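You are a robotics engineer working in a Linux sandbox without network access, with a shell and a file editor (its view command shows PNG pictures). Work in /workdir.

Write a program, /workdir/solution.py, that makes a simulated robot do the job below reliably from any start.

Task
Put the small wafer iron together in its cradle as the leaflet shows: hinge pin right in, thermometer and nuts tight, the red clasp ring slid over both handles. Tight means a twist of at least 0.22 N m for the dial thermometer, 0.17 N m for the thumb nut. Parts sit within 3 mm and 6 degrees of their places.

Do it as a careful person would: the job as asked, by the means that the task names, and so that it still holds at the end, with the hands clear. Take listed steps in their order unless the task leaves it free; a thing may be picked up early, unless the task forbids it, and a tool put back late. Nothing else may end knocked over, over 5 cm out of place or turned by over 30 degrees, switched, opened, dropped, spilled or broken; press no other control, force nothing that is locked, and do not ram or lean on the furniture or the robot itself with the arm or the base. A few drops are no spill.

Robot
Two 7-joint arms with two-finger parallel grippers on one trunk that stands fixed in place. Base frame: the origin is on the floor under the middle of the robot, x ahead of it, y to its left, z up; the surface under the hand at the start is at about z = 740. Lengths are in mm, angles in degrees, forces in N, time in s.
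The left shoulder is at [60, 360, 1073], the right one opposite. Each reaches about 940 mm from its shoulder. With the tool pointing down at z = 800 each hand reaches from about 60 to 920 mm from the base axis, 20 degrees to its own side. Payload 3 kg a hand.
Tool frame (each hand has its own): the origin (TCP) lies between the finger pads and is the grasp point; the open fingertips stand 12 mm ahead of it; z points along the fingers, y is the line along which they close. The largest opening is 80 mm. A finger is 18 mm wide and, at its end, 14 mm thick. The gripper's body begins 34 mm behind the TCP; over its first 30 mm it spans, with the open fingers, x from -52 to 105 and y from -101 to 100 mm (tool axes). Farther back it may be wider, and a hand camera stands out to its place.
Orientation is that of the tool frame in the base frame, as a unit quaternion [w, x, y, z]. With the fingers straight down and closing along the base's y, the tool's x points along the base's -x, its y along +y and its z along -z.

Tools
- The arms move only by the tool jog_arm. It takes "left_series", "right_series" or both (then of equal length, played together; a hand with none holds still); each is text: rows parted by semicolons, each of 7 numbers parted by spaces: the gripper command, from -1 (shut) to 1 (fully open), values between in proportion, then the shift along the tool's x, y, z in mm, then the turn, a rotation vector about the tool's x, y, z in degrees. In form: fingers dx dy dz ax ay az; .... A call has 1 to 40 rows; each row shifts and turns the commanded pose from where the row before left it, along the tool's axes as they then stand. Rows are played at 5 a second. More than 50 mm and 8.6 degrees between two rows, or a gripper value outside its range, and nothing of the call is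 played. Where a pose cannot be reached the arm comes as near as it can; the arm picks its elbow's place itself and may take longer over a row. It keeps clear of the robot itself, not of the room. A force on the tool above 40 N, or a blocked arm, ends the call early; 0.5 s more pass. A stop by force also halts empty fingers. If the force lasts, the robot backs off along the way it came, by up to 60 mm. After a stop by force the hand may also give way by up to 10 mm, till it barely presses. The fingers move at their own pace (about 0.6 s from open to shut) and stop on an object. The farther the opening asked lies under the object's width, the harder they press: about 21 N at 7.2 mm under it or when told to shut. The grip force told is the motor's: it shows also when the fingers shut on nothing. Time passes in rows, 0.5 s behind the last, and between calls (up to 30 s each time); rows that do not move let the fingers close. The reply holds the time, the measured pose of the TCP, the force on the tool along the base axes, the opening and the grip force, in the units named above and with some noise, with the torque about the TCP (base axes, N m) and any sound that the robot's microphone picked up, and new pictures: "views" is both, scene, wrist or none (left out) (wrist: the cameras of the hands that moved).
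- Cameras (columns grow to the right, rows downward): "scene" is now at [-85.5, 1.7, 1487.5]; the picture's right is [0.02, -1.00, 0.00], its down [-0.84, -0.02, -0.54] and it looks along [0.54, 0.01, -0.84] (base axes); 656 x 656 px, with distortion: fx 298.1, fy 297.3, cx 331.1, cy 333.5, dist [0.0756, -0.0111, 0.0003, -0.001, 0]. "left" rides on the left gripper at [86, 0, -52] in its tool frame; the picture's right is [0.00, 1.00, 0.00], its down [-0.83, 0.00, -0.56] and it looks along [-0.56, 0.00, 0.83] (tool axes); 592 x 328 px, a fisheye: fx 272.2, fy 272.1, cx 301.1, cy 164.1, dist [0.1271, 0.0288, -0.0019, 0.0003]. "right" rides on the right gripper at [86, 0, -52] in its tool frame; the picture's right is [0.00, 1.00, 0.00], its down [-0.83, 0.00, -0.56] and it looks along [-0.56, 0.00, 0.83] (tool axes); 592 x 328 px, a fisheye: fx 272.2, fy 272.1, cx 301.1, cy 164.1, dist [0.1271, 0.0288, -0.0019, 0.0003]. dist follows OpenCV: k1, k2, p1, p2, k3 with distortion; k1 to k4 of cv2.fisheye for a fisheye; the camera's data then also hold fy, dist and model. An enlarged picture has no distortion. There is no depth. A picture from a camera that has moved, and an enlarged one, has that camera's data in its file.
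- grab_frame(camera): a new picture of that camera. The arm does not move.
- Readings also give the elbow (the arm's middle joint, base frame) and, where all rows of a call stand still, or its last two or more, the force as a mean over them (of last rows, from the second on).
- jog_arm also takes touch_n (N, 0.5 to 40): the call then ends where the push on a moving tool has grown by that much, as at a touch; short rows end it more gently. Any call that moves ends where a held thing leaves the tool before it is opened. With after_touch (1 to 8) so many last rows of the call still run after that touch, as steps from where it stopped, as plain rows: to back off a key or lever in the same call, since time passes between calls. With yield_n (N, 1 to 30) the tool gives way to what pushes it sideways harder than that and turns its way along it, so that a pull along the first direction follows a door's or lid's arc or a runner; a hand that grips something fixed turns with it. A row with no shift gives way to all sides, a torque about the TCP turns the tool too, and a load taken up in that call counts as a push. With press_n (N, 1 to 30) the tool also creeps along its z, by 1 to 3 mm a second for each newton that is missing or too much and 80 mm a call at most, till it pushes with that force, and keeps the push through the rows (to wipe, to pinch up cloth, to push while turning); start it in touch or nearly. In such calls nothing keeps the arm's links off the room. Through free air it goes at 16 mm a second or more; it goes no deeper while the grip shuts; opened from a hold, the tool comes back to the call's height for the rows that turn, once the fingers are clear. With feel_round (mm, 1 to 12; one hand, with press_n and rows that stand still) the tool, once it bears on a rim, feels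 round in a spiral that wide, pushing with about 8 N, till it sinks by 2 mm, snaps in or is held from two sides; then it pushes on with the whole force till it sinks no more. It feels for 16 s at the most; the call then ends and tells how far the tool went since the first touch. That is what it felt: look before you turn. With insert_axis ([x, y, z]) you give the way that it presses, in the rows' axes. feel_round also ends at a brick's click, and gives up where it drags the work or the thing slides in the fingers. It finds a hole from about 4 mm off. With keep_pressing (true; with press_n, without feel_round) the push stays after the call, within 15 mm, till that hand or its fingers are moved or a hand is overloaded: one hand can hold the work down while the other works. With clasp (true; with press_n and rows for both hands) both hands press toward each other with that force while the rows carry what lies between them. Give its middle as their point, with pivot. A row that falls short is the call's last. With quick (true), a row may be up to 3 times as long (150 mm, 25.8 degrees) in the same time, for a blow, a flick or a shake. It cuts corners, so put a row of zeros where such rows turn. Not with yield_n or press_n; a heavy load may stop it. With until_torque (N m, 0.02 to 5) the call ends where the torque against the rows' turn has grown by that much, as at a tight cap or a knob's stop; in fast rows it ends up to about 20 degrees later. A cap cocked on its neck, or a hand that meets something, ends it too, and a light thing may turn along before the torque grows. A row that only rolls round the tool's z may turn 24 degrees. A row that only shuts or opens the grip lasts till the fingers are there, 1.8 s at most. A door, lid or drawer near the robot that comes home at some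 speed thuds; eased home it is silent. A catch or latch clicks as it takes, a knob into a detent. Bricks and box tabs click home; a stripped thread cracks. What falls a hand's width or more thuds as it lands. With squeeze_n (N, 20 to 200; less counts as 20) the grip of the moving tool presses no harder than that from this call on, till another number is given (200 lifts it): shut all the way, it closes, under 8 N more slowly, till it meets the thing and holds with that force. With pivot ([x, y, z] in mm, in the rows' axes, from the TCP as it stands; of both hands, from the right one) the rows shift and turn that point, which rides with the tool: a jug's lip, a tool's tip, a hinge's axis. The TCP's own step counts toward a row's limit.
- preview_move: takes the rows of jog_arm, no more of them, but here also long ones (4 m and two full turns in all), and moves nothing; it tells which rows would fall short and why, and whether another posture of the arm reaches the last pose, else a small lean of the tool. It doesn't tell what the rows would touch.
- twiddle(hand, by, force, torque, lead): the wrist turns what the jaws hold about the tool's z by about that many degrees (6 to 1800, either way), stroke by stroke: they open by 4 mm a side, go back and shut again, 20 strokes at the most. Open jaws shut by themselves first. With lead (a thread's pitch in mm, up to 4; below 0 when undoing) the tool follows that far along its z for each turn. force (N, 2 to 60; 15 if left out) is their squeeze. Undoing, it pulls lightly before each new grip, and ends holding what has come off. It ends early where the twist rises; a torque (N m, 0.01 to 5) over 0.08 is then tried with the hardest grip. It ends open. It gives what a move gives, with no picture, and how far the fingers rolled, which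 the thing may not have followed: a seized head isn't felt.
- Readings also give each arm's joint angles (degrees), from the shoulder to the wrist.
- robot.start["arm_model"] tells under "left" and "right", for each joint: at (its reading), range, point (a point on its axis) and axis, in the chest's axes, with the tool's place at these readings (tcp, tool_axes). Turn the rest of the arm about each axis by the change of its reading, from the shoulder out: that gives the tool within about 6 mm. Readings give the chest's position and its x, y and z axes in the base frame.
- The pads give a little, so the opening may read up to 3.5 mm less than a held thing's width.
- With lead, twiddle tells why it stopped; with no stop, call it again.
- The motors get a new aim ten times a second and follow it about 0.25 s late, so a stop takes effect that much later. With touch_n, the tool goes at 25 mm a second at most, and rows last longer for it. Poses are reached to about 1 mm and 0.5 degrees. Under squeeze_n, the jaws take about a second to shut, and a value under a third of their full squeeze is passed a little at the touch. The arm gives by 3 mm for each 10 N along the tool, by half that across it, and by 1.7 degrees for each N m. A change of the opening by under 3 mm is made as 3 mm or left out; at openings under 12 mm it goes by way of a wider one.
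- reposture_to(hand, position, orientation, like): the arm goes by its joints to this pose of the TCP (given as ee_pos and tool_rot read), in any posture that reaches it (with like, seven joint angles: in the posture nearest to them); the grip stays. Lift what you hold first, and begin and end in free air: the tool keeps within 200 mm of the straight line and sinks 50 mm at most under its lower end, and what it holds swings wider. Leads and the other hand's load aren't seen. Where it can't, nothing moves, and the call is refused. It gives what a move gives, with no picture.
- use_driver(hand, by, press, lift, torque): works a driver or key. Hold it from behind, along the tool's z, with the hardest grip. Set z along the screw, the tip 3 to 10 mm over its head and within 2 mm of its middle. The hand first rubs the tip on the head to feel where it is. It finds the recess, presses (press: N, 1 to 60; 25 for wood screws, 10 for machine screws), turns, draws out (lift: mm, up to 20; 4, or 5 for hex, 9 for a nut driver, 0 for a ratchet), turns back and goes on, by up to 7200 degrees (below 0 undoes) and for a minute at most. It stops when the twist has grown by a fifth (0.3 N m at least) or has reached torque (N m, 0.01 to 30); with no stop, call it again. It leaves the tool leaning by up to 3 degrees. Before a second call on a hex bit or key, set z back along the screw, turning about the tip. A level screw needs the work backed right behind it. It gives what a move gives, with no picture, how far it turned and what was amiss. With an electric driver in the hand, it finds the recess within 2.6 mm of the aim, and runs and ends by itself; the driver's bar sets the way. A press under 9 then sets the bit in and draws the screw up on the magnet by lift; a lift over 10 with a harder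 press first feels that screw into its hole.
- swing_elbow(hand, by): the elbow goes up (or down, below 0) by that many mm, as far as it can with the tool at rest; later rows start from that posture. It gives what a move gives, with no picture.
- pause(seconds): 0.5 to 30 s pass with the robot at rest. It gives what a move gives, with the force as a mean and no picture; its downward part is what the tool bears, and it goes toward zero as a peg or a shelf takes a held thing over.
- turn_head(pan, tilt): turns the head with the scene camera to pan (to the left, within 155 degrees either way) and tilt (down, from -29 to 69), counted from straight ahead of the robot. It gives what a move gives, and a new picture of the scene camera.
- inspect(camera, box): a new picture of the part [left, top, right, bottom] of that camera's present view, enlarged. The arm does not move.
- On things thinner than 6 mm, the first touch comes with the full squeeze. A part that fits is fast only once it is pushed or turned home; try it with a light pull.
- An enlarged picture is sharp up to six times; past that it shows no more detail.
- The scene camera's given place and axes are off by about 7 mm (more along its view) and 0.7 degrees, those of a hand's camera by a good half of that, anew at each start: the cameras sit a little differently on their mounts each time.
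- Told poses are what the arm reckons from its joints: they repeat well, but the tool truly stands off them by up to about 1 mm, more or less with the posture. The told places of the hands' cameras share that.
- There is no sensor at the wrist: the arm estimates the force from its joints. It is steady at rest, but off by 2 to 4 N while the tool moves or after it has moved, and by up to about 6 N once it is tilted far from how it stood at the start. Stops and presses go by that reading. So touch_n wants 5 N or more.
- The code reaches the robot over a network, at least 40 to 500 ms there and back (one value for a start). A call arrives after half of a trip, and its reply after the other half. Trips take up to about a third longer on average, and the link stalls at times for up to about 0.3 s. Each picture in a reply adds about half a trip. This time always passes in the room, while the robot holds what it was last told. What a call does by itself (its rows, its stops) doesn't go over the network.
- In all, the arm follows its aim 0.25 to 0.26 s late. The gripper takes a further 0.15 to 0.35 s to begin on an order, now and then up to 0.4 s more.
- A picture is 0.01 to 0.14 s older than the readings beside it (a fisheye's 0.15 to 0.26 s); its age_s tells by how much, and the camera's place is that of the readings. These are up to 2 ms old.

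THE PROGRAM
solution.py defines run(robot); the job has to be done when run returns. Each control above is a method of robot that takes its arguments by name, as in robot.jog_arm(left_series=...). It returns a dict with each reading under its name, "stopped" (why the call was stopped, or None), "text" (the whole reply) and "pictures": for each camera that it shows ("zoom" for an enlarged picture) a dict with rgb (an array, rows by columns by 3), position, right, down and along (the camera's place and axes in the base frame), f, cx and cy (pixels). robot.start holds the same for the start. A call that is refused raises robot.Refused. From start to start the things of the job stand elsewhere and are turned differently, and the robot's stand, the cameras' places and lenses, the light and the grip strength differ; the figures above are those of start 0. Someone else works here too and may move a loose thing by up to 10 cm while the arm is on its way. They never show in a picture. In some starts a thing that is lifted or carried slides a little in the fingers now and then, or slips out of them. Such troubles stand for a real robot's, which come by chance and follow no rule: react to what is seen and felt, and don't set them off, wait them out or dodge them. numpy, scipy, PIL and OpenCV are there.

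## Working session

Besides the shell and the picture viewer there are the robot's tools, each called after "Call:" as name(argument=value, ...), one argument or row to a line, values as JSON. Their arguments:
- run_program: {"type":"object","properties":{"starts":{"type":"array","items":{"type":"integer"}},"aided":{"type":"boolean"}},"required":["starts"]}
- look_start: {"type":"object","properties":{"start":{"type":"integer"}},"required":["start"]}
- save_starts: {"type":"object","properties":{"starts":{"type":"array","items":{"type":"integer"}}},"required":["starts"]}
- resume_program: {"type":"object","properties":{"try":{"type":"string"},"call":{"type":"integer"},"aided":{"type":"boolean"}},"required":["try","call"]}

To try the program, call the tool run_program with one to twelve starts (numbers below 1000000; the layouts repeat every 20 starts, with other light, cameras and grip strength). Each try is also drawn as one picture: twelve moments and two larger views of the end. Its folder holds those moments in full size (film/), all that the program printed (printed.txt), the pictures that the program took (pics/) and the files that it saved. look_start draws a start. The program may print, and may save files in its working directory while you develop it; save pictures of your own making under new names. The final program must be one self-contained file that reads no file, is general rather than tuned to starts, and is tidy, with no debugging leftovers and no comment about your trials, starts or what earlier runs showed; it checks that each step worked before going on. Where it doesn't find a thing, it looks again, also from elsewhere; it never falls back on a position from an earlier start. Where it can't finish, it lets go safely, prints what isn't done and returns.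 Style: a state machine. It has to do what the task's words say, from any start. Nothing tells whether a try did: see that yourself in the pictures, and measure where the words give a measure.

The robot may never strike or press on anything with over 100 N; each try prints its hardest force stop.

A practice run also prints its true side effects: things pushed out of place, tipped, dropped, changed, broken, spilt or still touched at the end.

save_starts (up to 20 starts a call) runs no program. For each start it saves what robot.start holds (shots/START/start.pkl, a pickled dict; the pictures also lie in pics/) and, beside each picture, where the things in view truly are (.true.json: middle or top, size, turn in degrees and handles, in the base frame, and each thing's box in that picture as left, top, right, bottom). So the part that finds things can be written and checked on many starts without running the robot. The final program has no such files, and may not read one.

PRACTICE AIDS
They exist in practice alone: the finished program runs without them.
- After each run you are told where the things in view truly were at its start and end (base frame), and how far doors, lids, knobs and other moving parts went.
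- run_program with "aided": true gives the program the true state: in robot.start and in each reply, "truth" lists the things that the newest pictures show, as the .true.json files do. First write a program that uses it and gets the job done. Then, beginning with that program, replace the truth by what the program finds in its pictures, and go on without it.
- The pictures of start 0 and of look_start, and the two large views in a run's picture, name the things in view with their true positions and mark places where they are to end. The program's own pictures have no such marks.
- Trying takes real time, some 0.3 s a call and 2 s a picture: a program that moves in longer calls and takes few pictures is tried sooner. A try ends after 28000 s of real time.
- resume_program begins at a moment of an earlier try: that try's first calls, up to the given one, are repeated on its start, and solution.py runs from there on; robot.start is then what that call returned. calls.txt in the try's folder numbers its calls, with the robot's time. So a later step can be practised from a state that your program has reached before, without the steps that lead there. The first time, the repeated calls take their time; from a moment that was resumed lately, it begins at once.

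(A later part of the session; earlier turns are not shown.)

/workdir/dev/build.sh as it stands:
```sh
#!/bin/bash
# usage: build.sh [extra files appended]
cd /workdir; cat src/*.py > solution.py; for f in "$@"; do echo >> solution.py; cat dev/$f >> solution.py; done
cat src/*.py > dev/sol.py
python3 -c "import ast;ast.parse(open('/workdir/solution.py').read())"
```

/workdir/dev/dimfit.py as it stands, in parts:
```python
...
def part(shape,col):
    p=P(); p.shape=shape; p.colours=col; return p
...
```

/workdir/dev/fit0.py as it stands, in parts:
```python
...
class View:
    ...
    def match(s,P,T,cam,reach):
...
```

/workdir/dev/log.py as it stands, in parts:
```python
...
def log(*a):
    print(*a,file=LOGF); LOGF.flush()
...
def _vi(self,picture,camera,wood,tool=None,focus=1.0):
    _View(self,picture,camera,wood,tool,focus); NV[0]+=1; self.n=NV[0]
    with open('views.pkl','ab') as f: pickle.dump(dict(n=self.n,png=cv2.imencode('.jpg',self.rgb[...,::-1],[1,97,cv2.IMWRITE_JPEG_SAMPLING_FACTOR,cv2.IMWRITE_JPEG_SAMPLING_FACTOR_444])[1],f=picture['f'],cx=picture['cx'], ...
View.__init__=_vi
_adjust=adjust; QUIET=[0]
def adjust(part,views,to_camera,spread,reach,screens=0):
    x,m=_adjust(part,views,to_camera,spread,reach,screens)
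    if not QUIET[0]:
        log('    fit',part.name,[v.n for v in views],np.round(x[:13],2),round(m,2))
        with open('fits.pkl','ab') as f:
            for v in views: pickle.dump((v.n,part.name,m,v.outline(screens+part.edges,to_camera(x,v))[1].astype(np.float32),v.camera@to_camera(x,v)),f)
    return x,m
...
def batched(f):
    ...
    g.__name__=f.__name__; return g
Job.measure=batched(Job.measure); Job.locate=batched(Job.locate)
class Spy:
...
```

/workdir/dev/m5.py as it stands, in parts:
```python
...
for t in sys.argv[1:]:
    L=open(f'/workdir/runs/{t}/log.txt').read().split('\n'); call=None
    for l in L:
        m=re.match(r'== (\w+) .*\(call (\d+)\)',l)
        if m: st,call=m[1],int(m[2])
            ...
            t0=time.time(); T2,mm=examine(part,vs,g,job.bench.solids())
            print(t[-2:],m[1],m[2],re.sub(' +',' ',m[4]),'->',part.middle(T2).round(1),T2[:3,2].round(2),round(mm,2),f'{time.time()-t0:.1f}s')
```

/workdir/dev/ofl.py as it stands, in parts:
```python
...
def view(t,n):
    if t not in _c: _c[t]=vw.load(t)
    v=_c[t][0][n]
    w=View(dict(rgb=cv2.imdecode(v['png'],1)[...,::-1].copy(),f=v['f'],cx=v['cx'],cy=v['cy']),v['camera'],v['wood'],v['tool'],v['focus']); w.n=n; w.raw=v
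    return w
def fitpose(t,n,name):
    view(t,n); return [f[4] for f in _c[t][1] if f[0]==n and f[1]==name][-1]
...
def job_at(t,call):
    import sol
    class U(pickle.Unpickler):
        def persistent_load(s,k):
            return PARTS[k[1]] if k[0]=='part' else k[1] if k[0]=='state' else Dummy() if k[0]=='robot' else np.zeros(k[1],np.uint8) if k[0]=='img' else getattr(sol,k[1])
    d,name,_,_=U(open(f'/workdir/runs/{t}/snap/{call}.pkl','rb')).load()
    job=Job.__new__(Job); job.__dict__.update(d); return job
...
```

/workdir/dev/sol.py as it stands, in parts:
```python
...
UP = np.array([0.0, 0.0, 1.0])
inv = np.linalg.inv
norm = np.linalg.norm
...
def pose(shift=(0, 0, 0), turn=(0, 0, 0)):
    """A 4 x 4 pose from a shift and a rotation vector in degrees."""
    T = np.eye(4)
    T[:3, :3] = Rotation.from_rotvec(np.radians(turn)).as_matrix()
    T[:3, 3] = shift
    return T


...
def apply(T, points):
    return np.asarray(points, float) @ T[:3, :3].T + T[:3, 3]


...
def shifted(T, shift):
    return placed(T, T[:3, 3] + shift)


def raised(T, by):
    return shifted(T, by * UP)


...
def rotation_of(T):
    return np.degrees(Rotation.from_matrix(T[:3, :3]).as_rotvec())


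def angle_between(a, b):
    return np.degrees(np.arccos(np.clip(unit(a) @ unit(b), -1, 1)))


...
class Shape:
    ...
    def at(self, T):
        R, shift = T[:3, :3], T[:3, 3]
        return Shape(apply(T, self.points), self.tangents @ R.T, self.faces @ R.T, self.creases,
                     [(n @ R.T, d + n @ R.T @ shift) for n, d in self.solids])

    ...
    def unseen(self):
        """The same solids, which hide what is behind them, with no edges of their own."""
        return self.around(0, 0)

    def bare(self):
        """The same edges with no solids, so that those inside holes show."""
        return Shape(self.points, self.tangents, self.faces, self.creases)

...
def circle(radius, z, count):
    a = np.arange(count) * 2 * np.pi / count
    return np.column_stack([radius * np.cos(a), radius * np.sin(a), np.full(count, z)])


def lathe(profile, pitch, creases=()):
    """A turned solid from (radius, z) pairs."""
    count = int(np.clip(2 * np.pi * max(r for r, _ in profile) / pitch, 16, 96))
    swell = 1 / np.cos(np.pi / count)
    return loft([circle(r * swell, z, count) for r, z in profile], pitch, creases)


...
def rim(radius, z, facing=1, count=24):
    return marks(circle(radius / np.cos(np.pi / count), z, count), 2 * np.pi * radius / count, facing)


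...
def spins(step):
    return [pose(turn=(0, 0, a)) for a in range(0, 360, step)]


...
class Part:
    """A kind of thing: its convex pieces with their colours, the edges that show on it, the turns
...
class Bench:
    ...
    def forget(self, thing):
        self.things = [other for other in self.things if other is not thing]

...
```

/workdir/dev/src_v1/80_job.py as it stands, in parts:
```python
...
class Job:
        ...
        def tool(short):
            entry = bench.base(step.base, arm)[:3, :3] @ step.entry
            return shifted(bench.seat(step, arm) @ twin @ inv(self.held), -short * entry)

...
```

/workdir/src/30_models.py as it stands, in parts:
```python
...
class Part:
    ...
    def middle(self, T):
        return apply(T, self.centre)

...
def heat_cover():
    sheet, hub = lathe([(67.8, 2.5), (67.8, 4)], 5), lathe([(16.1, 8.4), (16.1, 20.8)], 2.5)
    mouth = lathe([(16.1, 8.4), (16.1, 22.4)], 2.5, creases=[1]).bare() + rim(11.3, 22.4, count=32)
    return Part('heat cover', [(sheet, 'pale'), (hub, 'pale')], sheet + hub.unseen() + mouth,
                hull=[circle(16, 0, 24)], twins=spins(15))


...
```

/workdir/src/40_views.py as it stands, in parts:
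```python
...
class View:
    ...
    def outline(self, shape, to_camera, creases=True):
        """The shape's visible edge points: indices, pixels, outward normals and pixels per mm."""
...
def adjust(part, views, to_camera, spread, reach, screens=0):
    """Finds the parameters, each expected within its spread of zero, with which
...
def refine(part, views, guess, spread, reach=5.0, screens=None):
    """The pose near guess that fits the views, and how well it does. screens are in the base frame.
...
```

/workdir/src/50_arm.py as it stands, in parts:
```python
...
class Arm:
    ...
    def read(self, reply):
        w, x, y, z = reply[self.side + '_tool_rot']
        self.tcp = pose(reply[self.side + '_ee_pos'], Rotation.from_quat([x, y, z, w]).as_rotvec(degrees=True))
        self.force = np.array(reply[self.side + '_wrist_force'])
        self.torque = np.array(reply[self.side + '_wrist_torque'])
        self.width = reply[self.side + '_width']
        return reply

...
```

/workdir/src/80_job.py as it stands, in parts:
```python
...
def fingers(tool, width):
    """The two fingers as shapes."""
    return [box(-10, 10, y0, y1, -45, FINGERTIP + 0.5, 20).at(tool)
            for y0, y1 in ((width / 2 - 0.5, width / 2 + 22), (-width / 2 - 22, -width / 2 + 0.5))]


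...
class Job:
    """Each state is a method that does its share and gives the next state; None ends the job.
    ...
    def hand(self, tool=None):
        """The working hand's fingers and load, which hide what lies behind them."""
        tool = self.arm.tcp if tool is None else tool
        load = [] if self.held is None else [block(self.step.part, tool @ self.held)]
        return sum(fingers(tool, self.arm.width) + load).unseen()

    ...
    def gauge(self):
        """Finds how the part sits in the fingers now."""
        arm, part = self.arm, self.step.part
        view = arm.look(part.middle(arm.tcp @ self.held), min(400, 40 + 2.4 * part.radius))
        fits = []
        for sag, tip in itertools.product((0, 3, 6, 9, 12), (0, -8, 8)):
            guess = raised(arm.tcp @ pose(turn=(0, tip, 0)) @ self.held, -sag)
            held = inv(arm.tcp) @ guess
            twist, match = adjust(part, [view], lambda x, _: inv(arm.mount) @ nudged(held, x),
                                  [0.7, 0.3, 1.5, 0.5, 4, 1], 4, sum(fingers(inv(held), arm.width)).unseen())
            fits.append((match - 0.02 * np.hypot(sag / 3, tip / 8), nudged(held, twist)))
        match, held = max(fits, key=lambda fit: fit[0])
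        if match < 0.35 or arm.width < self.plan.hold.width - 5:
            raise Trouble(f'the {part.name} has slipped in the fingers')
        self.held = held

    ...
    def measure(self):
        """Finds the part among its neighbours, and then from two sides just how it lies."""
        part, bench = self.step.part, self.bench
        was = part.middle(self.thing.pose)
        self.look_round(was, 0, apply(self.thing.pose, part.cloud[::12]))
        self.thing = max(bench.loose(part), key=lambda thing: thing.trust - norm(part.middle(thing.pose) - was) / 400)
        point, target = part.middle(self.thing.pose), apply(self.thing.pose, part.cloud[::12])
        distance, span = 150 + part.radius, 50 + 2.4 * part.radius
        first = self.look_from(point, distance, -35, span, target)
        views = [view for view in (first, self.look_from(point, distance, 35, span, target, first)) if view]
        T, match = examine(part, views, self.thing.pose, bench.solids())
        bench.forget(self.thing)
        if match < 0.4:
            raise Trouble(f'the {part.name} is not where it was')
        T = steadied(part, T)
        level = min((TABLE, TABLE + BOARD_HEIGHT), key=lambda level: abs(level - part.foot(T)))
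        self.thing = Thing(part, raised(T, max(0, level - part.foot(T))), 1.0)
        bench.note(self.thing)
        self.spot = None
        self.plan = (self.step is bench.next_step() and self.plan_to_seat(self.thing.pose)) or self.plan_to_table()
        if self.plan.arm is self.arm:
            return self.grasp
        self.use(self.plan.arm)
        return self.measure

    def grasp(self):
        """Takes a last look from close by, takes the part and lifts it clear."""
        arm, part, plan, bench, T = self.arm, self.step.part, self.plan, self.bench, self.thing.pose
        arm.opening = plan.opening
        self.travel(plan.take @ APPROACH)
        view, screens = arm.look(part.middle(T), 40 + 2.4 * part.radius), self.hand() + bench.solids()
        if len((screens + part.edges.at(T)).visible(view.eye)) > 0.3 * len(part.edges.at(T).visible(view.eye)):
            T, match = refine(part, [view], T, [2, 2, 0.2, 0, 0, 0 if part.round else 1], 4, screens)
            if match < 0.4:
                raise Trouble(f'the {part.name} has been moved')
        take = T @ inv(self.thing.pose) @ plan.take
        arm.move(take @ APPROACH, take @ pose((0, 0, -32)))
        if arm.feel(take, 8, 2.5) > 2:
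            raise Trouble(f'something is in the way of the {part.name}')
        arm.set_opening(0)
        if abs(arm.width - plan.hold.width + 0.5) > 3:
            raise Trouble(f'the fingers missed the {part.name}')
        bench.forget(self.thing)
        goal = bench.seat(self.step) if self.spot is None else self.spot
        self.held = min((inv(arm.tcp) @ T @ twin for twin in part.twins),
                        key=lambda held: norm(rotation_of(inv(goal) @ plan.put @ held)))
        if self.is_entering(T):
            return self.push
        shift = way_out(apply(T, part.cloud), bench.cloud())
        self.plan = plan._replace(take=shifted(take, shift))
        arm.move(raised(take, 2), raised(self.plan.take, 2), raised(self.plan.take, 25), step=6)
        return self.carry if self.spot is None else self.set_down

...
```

View /tmp/m.png

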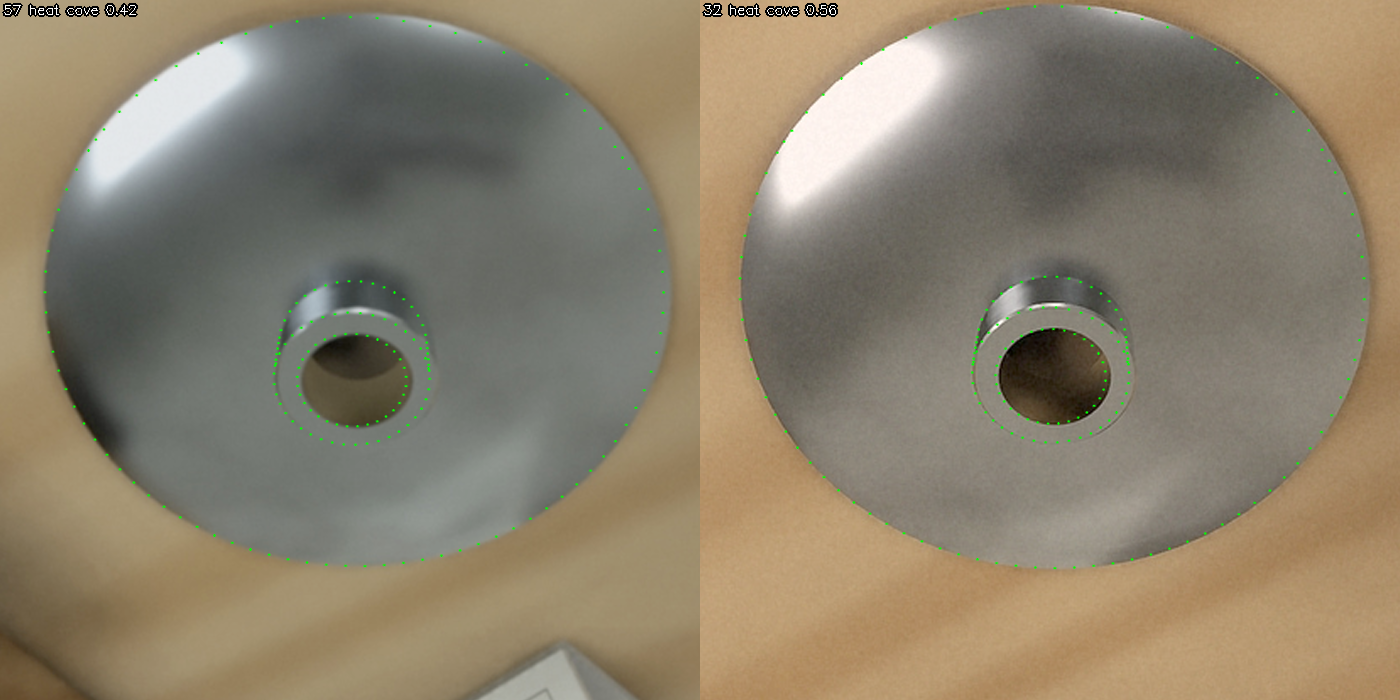

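```bash
cd /workdir/dev; grep -h -A12 '"heat cover"' ../shots/0/pics/*scene*.true.json | tr -d ' \n' | cut -c1-300; echo; cat > m7.py <<'EOF'
from ofl import *
def cov(r,z0,z1,foot):
    sheet, hub = lathe([(r, z0), (r, z1)], 5), lathe([(16.1, 8.4), (16.1, 20.8)], 2.5)
    mouth = lathe([(16.2, foot), (16.2, 22.4)], 2.5, creases=[1]).bare() + rim(11.45, 22.4, count=32)
    return Part('heat cover', [(sheet, 'pale'), (hub, 'pale')], sheet + hub.unseen() + mouth,hull=[circle(16, 0, 24)], twins=spins(15))
S=(('026_start24',(57,58)),('026_start24',(46,)),('026_start23',(32,33)),('026_start22',(32,33)),('026_start22',(35,)),('026_start22',(42,)),('026_start22',(45,)),('026_start25',(38,39)))
for a in ((67.8,2.5,4,8.4),(68.1,2.5,4,8.4),(68.4,2.5,4,8.4),(68.1,3.5,5,8.4),(68.4,1,2.5,8.4),(68.1,1.5,4,8.4)):
    P=cov(*a); s=str(a)
    for t,ns in S:
        vs=[view(t,n) for n in ns]; T=fitpose(t,ns[0],'heat cover')
        T,m=refine(P,vs,T,[3,3,3,2,2,0],3); T,m=refine(P,vs,T,[3,3,3,2,2,0],1.9)
        s+=f' | {m:.2f} z{T[2,3]:.1f} t{angle_between(T[:3,2],UP):.1f}'
    print(s)
EOF
python3 m7.py
```

```text
{"time_s":0.0,"things":[{"name":"upperbakingplate","centre":[404.0,263.0,766.0],"size":[368.0,143.0,51.0],"yaw":86.0,"tilt":0,"foot_top_z":[740.0,791.0],"box":[192,309,313,351]},{"name":"hingepin","centre":[424.0,-180.0,756.0],"size":[15.0,15.0,70.0],"yaw":-90.0,"tilt":90,"foot_top_z":[748.0,763.0],

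(67.8, 2.5, 4, 8.4) | 0.45 z740.2 t0.9 | 0.70 z740.4 t0.3 | 0.52 z740.6 t0.6 | 0.66 z740.3 t0.3 | 0.73 z840.8 t0.6 | 0.83 z740.1 t0.3 | 0.82 z788.6 t0.3 | 0.63 z740.6 t0.5
(68.1, 2.5, 4, 8.4) | 0.50 z739.8 t0.8 | 0.72 z739.9 t0.3 | 0.60 z740.1 t0.4 | 0.78 z739.9 t0.2 | 0.73 z840.5 t0.6 | 0.84 z739.6 t0.3 | 0.82 z788.1 t0.3 | 0.74 z740.1 t0.2
(68.4, 2.5, 4, 8.4) | 0.56 z739.5 t0.2 | 0.74 z739.4 t0.3 | 0.70 z739.6 t0.1 | 0.84 z739.3 t0.1 | 0.72 z840.2 t0.6 | 0.83 z739.1 t0.3 | 0.81 z787.6 t0.3 | 0.79 z739.5 t0.1
(68.1, 3.5, 5, 8.4) | 0.44 z738.9 t0.6 | 0.63 z739.6 t0.9 | 0.57 z739.4 t0.2 | 0.70 z739.5 t0.4 | 0.57 z840.4 t1.3 | 0.74 z739.1 t0.7 | 0.76 z787.6 t0.8 | 0.67 z739.5 t0.3
(68.4, 1, 2.5, 8.4) | 0.52 z740.6 t0.9 | 0.63 z740.5 t0.4 | 0.60 z740.9 t0.7 | 0.70 z739.7 t0.9 | 0.61 z840.9 t1.2 | 0.74 z740.0 t0.6 | 0.71 z788.4 t0.8 | 0.68 z739.8 t1.0
(68.1, 1.5, 4, 8.4) | 0.51 z739.9 t0.6 | 0.72 z739.9 t0.3 | 0.64 z740.1 t0.2 | 0.78 z739.8 t0.1 | 0.72 z840.5 t0.6 | 0.83 z739.5 t0.3 | 0.81 z788.0 t0.3 | 0.74 z740.0 t0.2
```

```bash
cd /workdir; python3 - <<'EOF'
def sub(f,a,b):
    s=open(f).read(); assert s.count(a)==1,(f,a,s.count(a)); open(f,'w').write(s.replace(a,b))
sub('src/30_models.py','lathe([(67.8, 2.5), (67.8, 4)], 5), lathe([(16.1, 8.4), (16.1, 20.8)], 2.5)','lathe([(68.2, 2.5), (68.2, 4)], 5), lathe([(16.2, 8.4), (16.2, 20.8)], 2.5)')
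sub('src/30_models.py','lathe([(16.1, 8.4), (16.1, 22.4)], 2.5, creases=[1]).bare() + rim(11.3, 22.4, count=32)','lathe([(16.2, 8.4), (16.2, 22.4)], 2.5, creases=[1]).bare() + rim(11.45, 22.4, count=32)')
sub('src/80_job.py','''        bench.forget(self.thing)
        if match < 0.4:
''','''        bench.forget(self.thing)
        if match < 0.35:
''')
EOF
dev/build.sh; cd dev; cat > m8.py <<'EOF'
from ofl import *
import re,sol
for t in sys.argv[1:]:
    L=open(f'/workdir/runs/{t}/log.txt').read().split('\n'); st=None
    for l in L:
        m=re.match(r'== (\w+) .*\(call (\d+)\)',l)
        if m: st,call=m[1],int(m[2])
        m=re.match(r'\s+fit (.*) \[(\d+)\] (.*)',l)
        if m and st=='carry':
            st=None; v=view(t,int(m[2])); job=job_at(t,call); arm=job.arm
            if job.held is None: continue
            arm.tcp=v.tool; arm.look=lambda *a:v; h=job.held; t0=time.time()
            A=[]; 
            def adj(*a):
                r=adjust(*a); A.append(round(r[1],2)); return r
            sol.adjust=adj
            try: job.gauge(); r=''
            except Trouble as e: r='TROUBLE'
            P=job.step.part
            print(t[-2:],m[1][:8],m[2],re.sub(' +',' ',m[3])[-4:],'->',(P.middle(job.held)-P.middle(h)).round(1),rotation_of(job.held@inv(h)).round(1),r,A[0],max(A),A.index(max(A)),f'{time.time()-t0:.1f}s')
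EOF
python3 m8.py 026_start22 026_start23 026_start25
```

```text
22 upper pl 21 0.74 -> [ 0.1 -0.4  2.8] [ 0.1  0.2 -0. ]  0.75 0.75 0 0.4s
22 hinge pi 28 0.68 -> [ 0.  -0.3  0.5] [-0.   0.3  0.4]  0.69 0.69 0 0.1s
22 heat cov 35 0.76 -> [-0.3 -0.3  0.9] [-0.2  0.2  0. ]  0.76 0.76 0 0.2s
22 heat cov 37 0.75 -> [-0.4 -0.   0. ] [-0.2  1.   0. ]  0.75 0.75 0 0.2s
22 heat cov 43 0.72 -> [-0.3 -0.5  1.2] [-0.1  0.3  0. ]  0.75 0.75 0 0.2s
22 thermome 50 0.59 -> [-0.2  0.3  0.6] [ 0.1  1.6 -0. ]  0.59 0.59 0 0.1s
22 spacer 58 0.92 -> [0.3 0.  0.1] [ 0.  -0.6 -0. ]  0.92 0.92 0 0.1s
22 spacer 86 0.93 -> [ 0.2 -0.1  0.3] [-0.1 -0.7  0. ]  0.94 0.94 0 0.1s
22 handle g 98 0.77 -> [0.  0.3 0.3] [ 0.1 -0.  -0. ]  0.77 0.8 6 0.1s
22 thumb nu 105 0.94 -> [0.1 0.5 0.4] [ 0.2  0.3 -0. ]  0.94 0.94 0 0.1s
22 thumb nu 113 0.96 -> [ 0.6 -0.5  3.2] [-0.2 -0.3 -0. ]  0.96 0.96 0 0.1s
22 clasp ri 123 0.71 -> [ 0.5  0.7 -0.2] [ 0.1 -0.   0.4]  0.74 0.82 3 0.2s
23 upper pl 21 0.73 -> [ 0.1 -0.4  0.3] [-0.1 -0.1  0.1]  0.73 0.73 0 0.4s
23 hinge pi 28 0.74 -> [ 0.  -0.6  0.9] [0.  0.5 0.7]  0.79 0.8 1 0.1s
23 heat cov 35 0.67 -> [-0.4 -0.6  1.2] [ 0.1  0.1 -0. ]  0.65 0.66 3 0.2s
23 thermome 47  0.5 -> [-0.1  0.5  0.8] [ 0.3 -0.1  0. ]  0.52 0.63 3 0.1s
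23 spacer 55 0.89 -> [0.2 0.1 0.3] [ 0.  -0.9  0. ]  0.89 0.89 0 0.1s
23 spacer 62 0.43 -> [ 1.6  0.3 -0.6] [ 0.1  6.4 -0. ]  0.44 0.48 2 0.1s
23 handle g 69 0.77 -> [-0.2  0.6  0.3] [ 0.2 -0.  -0.3]  0.76 0.8 6 0.1s
23 handle g 71 0.81 -> [-0.1  0.2  0.1] [ 0.1 -0.5 -0. ]  0.8 0.81 3 0.1s
23 handle g 77 0.79 -> [ 0.  -0.3  0.5] [-0.1 -0.1 -0.2]  0.78 0.8 3 0.1s
23 handle g 79  0.8 -> [-0.1 -0.   0. ] [0.  0.  0.1]  0.78 0.79 3 0.1s
25 upper pl 21 0.22 -> [-0.8 -0.   9.6] [-0.1  0.6 -0.4]  0.22 0.79 3 0.4s
25 upper pl 22  0.2 -> [-0.8 -0.   9.6] [-0.1  0.6 -0.4]  0.2 0.8 3 0.4s
25 upper pl 27 0.72 -> [-0.2 -0.2  0.1] [0.2 0.2 0.1]  0.72 0.72 0 0.4s
25 hinge pi 34 0.75 -> [0.3 0.3 6.1] [-0.   9.4 -0.3]  0.76 0.77 2 0.1s
25 heat cov 41 0.77 -> [-0.7 -0.3  1.1] [-0.1  0.4 -0. ]  0.75 0.76 3 0.2s
25 thermome 48 0.51 -> [-0.3  0.1  0.4] [ 0.1  1.8 -0.1]  0.51 0.52 2 0.1s
25 spacer 56 0.82 -> [0.2 0.4 0.2] [ 0.1 -0.6  0. ]  0.83 0.83 0 0.1s
25 spacer 63 0.93 -> [0.3 0.1 0.2] [ 0.  -0.9  0. ]  0.93 0.93 0 0.1s
25 handle g 70 0.65 -> [-0.2  0.3  0.3] [ 0.1 -0.2  0.3]  0.64 0.64 0 0.2s
25 thumb nu 77 0.97 -> [0.  0.2 0.5] [0.1 0.3 0. ]  0.97 0.97 0 0.2s
25 thumb nu 85 0.91 -> [0.1 0.6 0.7] [ 0.3 -0.1  0. ]  0.91 0.91 0 0.2s
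25 clasp ri 97 0.71 -> [-1.4  0.   1.7] [-0.  -2.1  0.2]  0.71 0.86 1 0.2s
```

```bash
cd /workdir; python3 dev/vw.py 026_start23 47 62 026_start25 48 97 026_start22 123 026_start25 34 -c 3 -s 440
```

```text
(no output)
```

View /tmp/m.png

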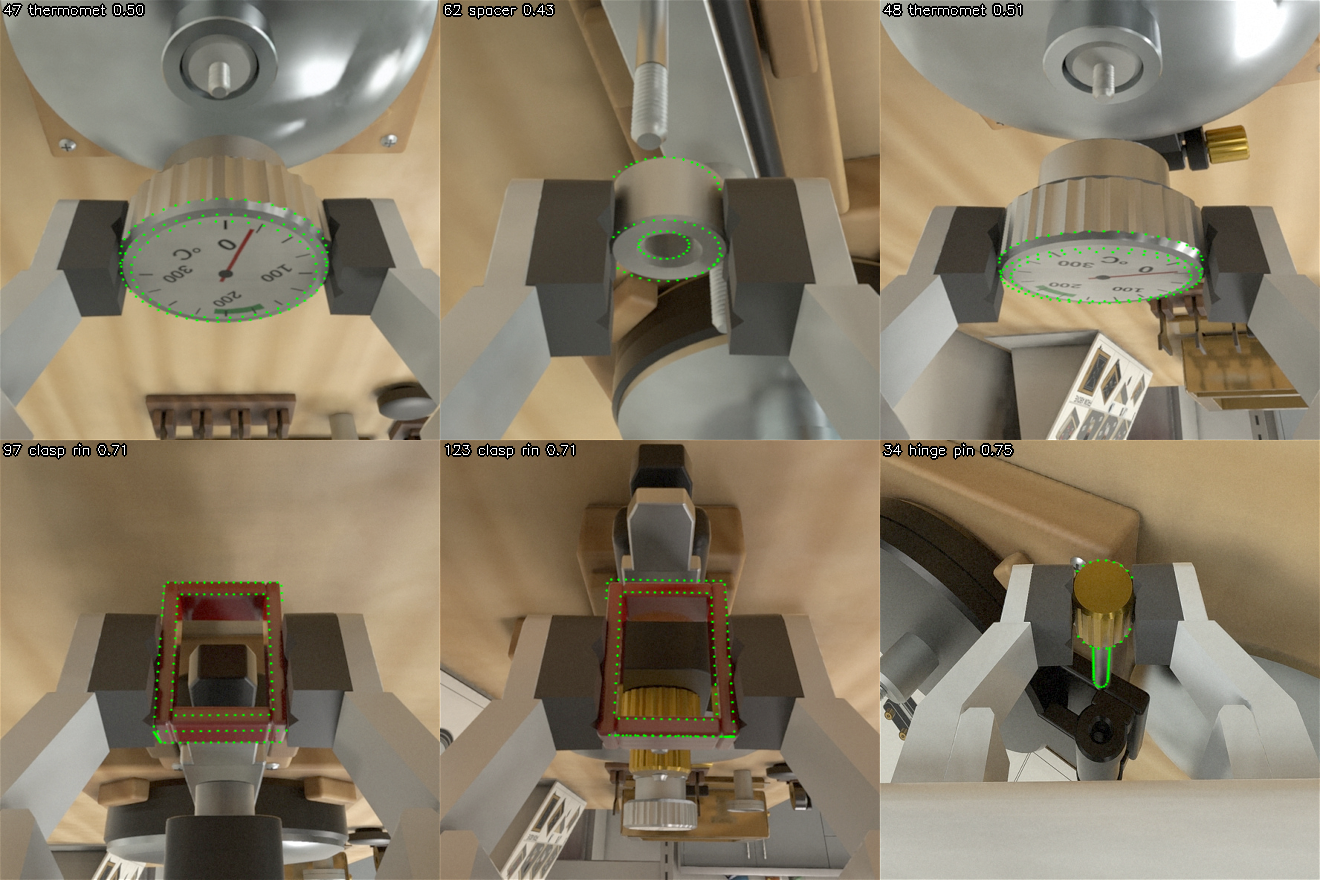

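```bash
cd /workdir; python3 - <<'EOF'
def sub(f,a,b):
    s=open(f).read(); assert s.count(a)==1,(f,a,s.count(a)); open(f,'w').write(s.replace(a,b))
sub('src/80_job.py','''        for sag, tip in itertools.product((0, 3, 6, 9, 12), (0, -8, 8)):
            guess = raised(arm.tcp @ pose(turn=(0, tip, 0)) @ self.held, -sag)
            held = inv(arm.tcp) @ guess
''','''        for sag, tip, reach in itertools.product((0, 3, 6, 9, 12), (0, -8, 8), (1.9, 4)):
            held = inv(arm.tcp) @ raised(arm.tcp @ pose(turn=(0, tip, 0)) @ self.held, -sag)
''')
sub('src/80_job.py','[0.7, 0.3, 1.5, 0.5, 4, 1], 4, sum(','[0.7, 0.3, 1.5, 0.5, 4, 1], reach, sum(')
s=open('dev/log.py').read()
s=s.replace("Job.measure=batched(Job.measure)","""_g=Job.gauge
def gauge(self):
    h=self.held; QUIET[0]=1
    try: _g(self)
    finally: QUIET[0]=0
    P=self.step.part; log('    gauge',P.name,[NV[0]],(P.middle(self.held)-P.middle(h)).round(1),rotation_of(self.held@inv(h)).round(1),round(max(MS[-30:]),2))
    v=LASTV[0]
    with open('fits.pkl','ab') as o: pickle.dump((v.n,P.name,max(MS[-30:]),v.outline(self.hand()+P.edges.at(v.tool@self.held),inv(v.camera))[1].astype(np.float32),v.tool@self.held),o)
Job.gauge=gauge
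Job.measure=batched(Job.measure)""")
s=s.replace("KEEP={}","KEEP={}; MS=[]; LASTV=[None]").replace("self.n=NV[0]\n","self.n=NV[0]; LASTV[0]=self\n").replace("    x,m=_adjust(part,views,to_camera,spread,reach,screens)\n","    x,m=_adjust(part,views,to_camera,spread,reach,screens); MS.append(m)\n")
s=s.replace("v.outline(self.hand()+P.edges","v.outline(sum(fingers(v.tool,self.arm.width)).unseen()+P.edges")
open('dev/log.py','w').write(s)
EOF
dev/build.sh; cd dev; python3 m8.py 026_start22 026_start23 026_start25 | grep -E "ring|spacer|therm|pi "
```

```text
22 hinge pi 28 0.68 -> [ 0.  -0.3  0.5] [-0.   0.3  0.4]  0.67 0.69 1 0.2s
22 thermome 50 0.59 -> [0.2 0.3 0.7] [0.1 0.1 0. ]  0.7 0.7 0 0.2s
22 spacer 58 0.92 -> [0.3 0.  0.1] [ 0.  -0.6 -0. ]  0.92 0.92 0 0.2s
22 spacer 86 0.93 -> [ 0.2 -0.1  0.3] [-0.1 -0.7  0. ]  0.94 0.94 0 0.2s
23 hinge pi 28 0.74 -> [ 0.  -0.6  0.9] [0.  0.5 0.7]  0.73 0.8 3 0.2s
23 thermome 47  0.5 -> [-0.1  0.5  0.8] [ 0.3 -0.1  0. ]  0.56 0.63 7 0.2s
23 spacer 55 0.89 -> [0.2 0.1 0.3] [ 0.  -0.9  0. ]  0.89 0.89 0 0.2s
23 spacer 62 0.43 -> [ 1.6  0.3 -0.6] [ 0.1  6.4 -0. ]  0.39 0.48 5 0.2s
25 hinge pi 34 0.75 -> [0.3 0.3 6.1] [-0.   9.4 -0.3]  0.53 0.77 5 0.2s
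25 thermome 48 0.51 -> [-0.3  0.1  0.4] [ 0.1  1.8 -0.1]  0.49 0.52 5 0.2s
25 spacer 56 0.82 -> [0.2 0.4 0.2] [ 0.1 -0.6  0. ]  0.82 0.83 1 0.2s
25 spacer 63 0.93 -> [0.3 0.1 0.2] [ 0.  -0.9  0. ]  0.93 0.93 0 0.2s
```

```bash
cd /workdir; python3 dev/vw.py 026_start23 62 55 -c 2 -s 600 -z 0.45; cd dev; python3 m8.py 026_start22 026_start25 | grep clasp
```

```text
22 clasp ri 123 0.71 -> [ 0.4  0.6 -0.2] [ 0.1 -0.1  0.4]  0.81 0.82 7 0.2s
25 clasp ri 97 0.71 -> [-1.4  0.   1.7] [-0.  -2.1  0.2]  0.82 0.86 3 0.3s
```

View /tmp/m.png

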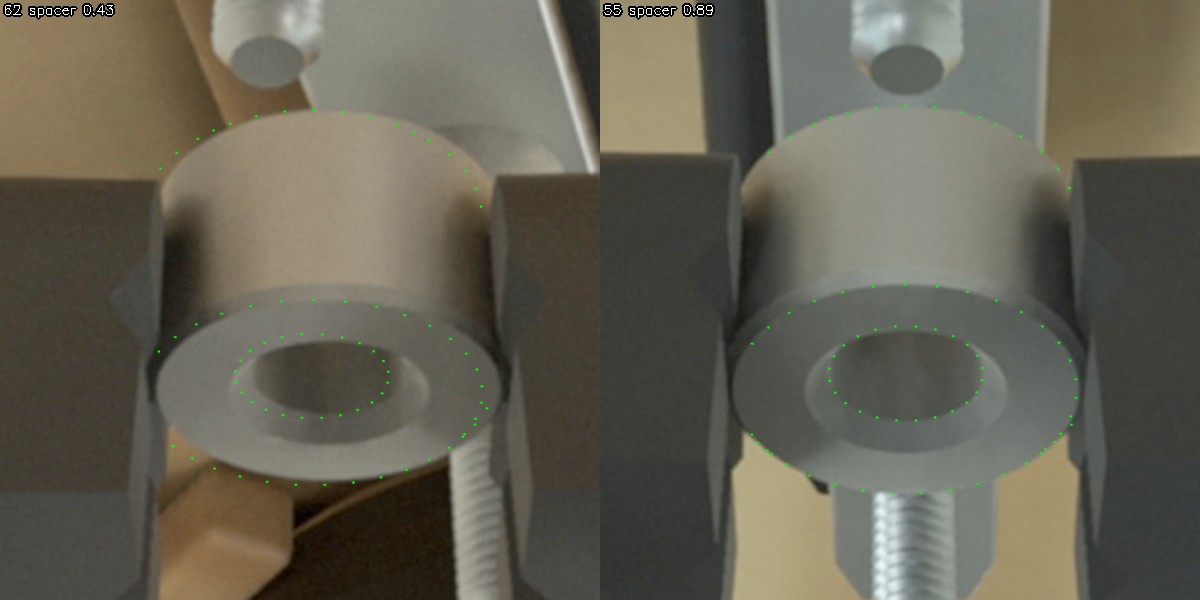

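```bash
cd /workdir; python3 - <<'EOF'
def sub(f,a,b):
    s=open(f).read(); assert s.count(a)==1,(f,a,s.count(a)); open(f,'w').write(s.replace(a,b))
sub('src/80_job.py','''        self.held = min((inv(arm.tcp) @ T @ twin for twin in part.twins),
                        key=lambda held: norm(rotation_of(inv(goal) @ plan.put @ held)))
''','''        centred = shifted(inv(take) @ T, apply(inv(arm.tcp), take[:3, 3]) * (1, 0, 1))
        self.held = min((centred @ twin for twin in part.twins),
                        key=lambda held: norm(rotation_of(inv(goal) @ plan.put @ held)))
''')
sub('src/80_job.py','[0.7, 0.3, 1.5, 0.5, 4, 1], reach','[0.7, 0.5, 1.5, 0.5, 4, 1], reach')
EOF
dev/build.sh log.py; cd dev; python3 p1.py 0 2 6 9 2>&1 | tail -50 | cut -c1-170
```

```text
0 plate:r2 pin:l4 cover:l2 therm:r0 space:r2 space:r2 grip:r1 nut:r0 nut:r0 ring:r6 [('r', (1.3)), ('r', (2.3))]
2 plate:l1 pin:l4 cover:l2 therm:r0 space:r2 space:r11 grip:r1 nut:r0 nut:r0 ring:r5 [('r', (1.3)), ('r', (2.3))]
6 plate:l1 pin:l4 cover:l2 therm:r3 space:r3 space:r2 grip:r9 nut:r1 nut:r2 ring:r5 [('r', (1.3)), ('r', (2.3))]
9 plate:l1 pin:l4 cover:l2 therm:r1 space:r5(6s) space:r2 grip:r1 nut:l0 nut:r0 ring:r6 [('r', (1.2)), ('r', (2.2))]
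```

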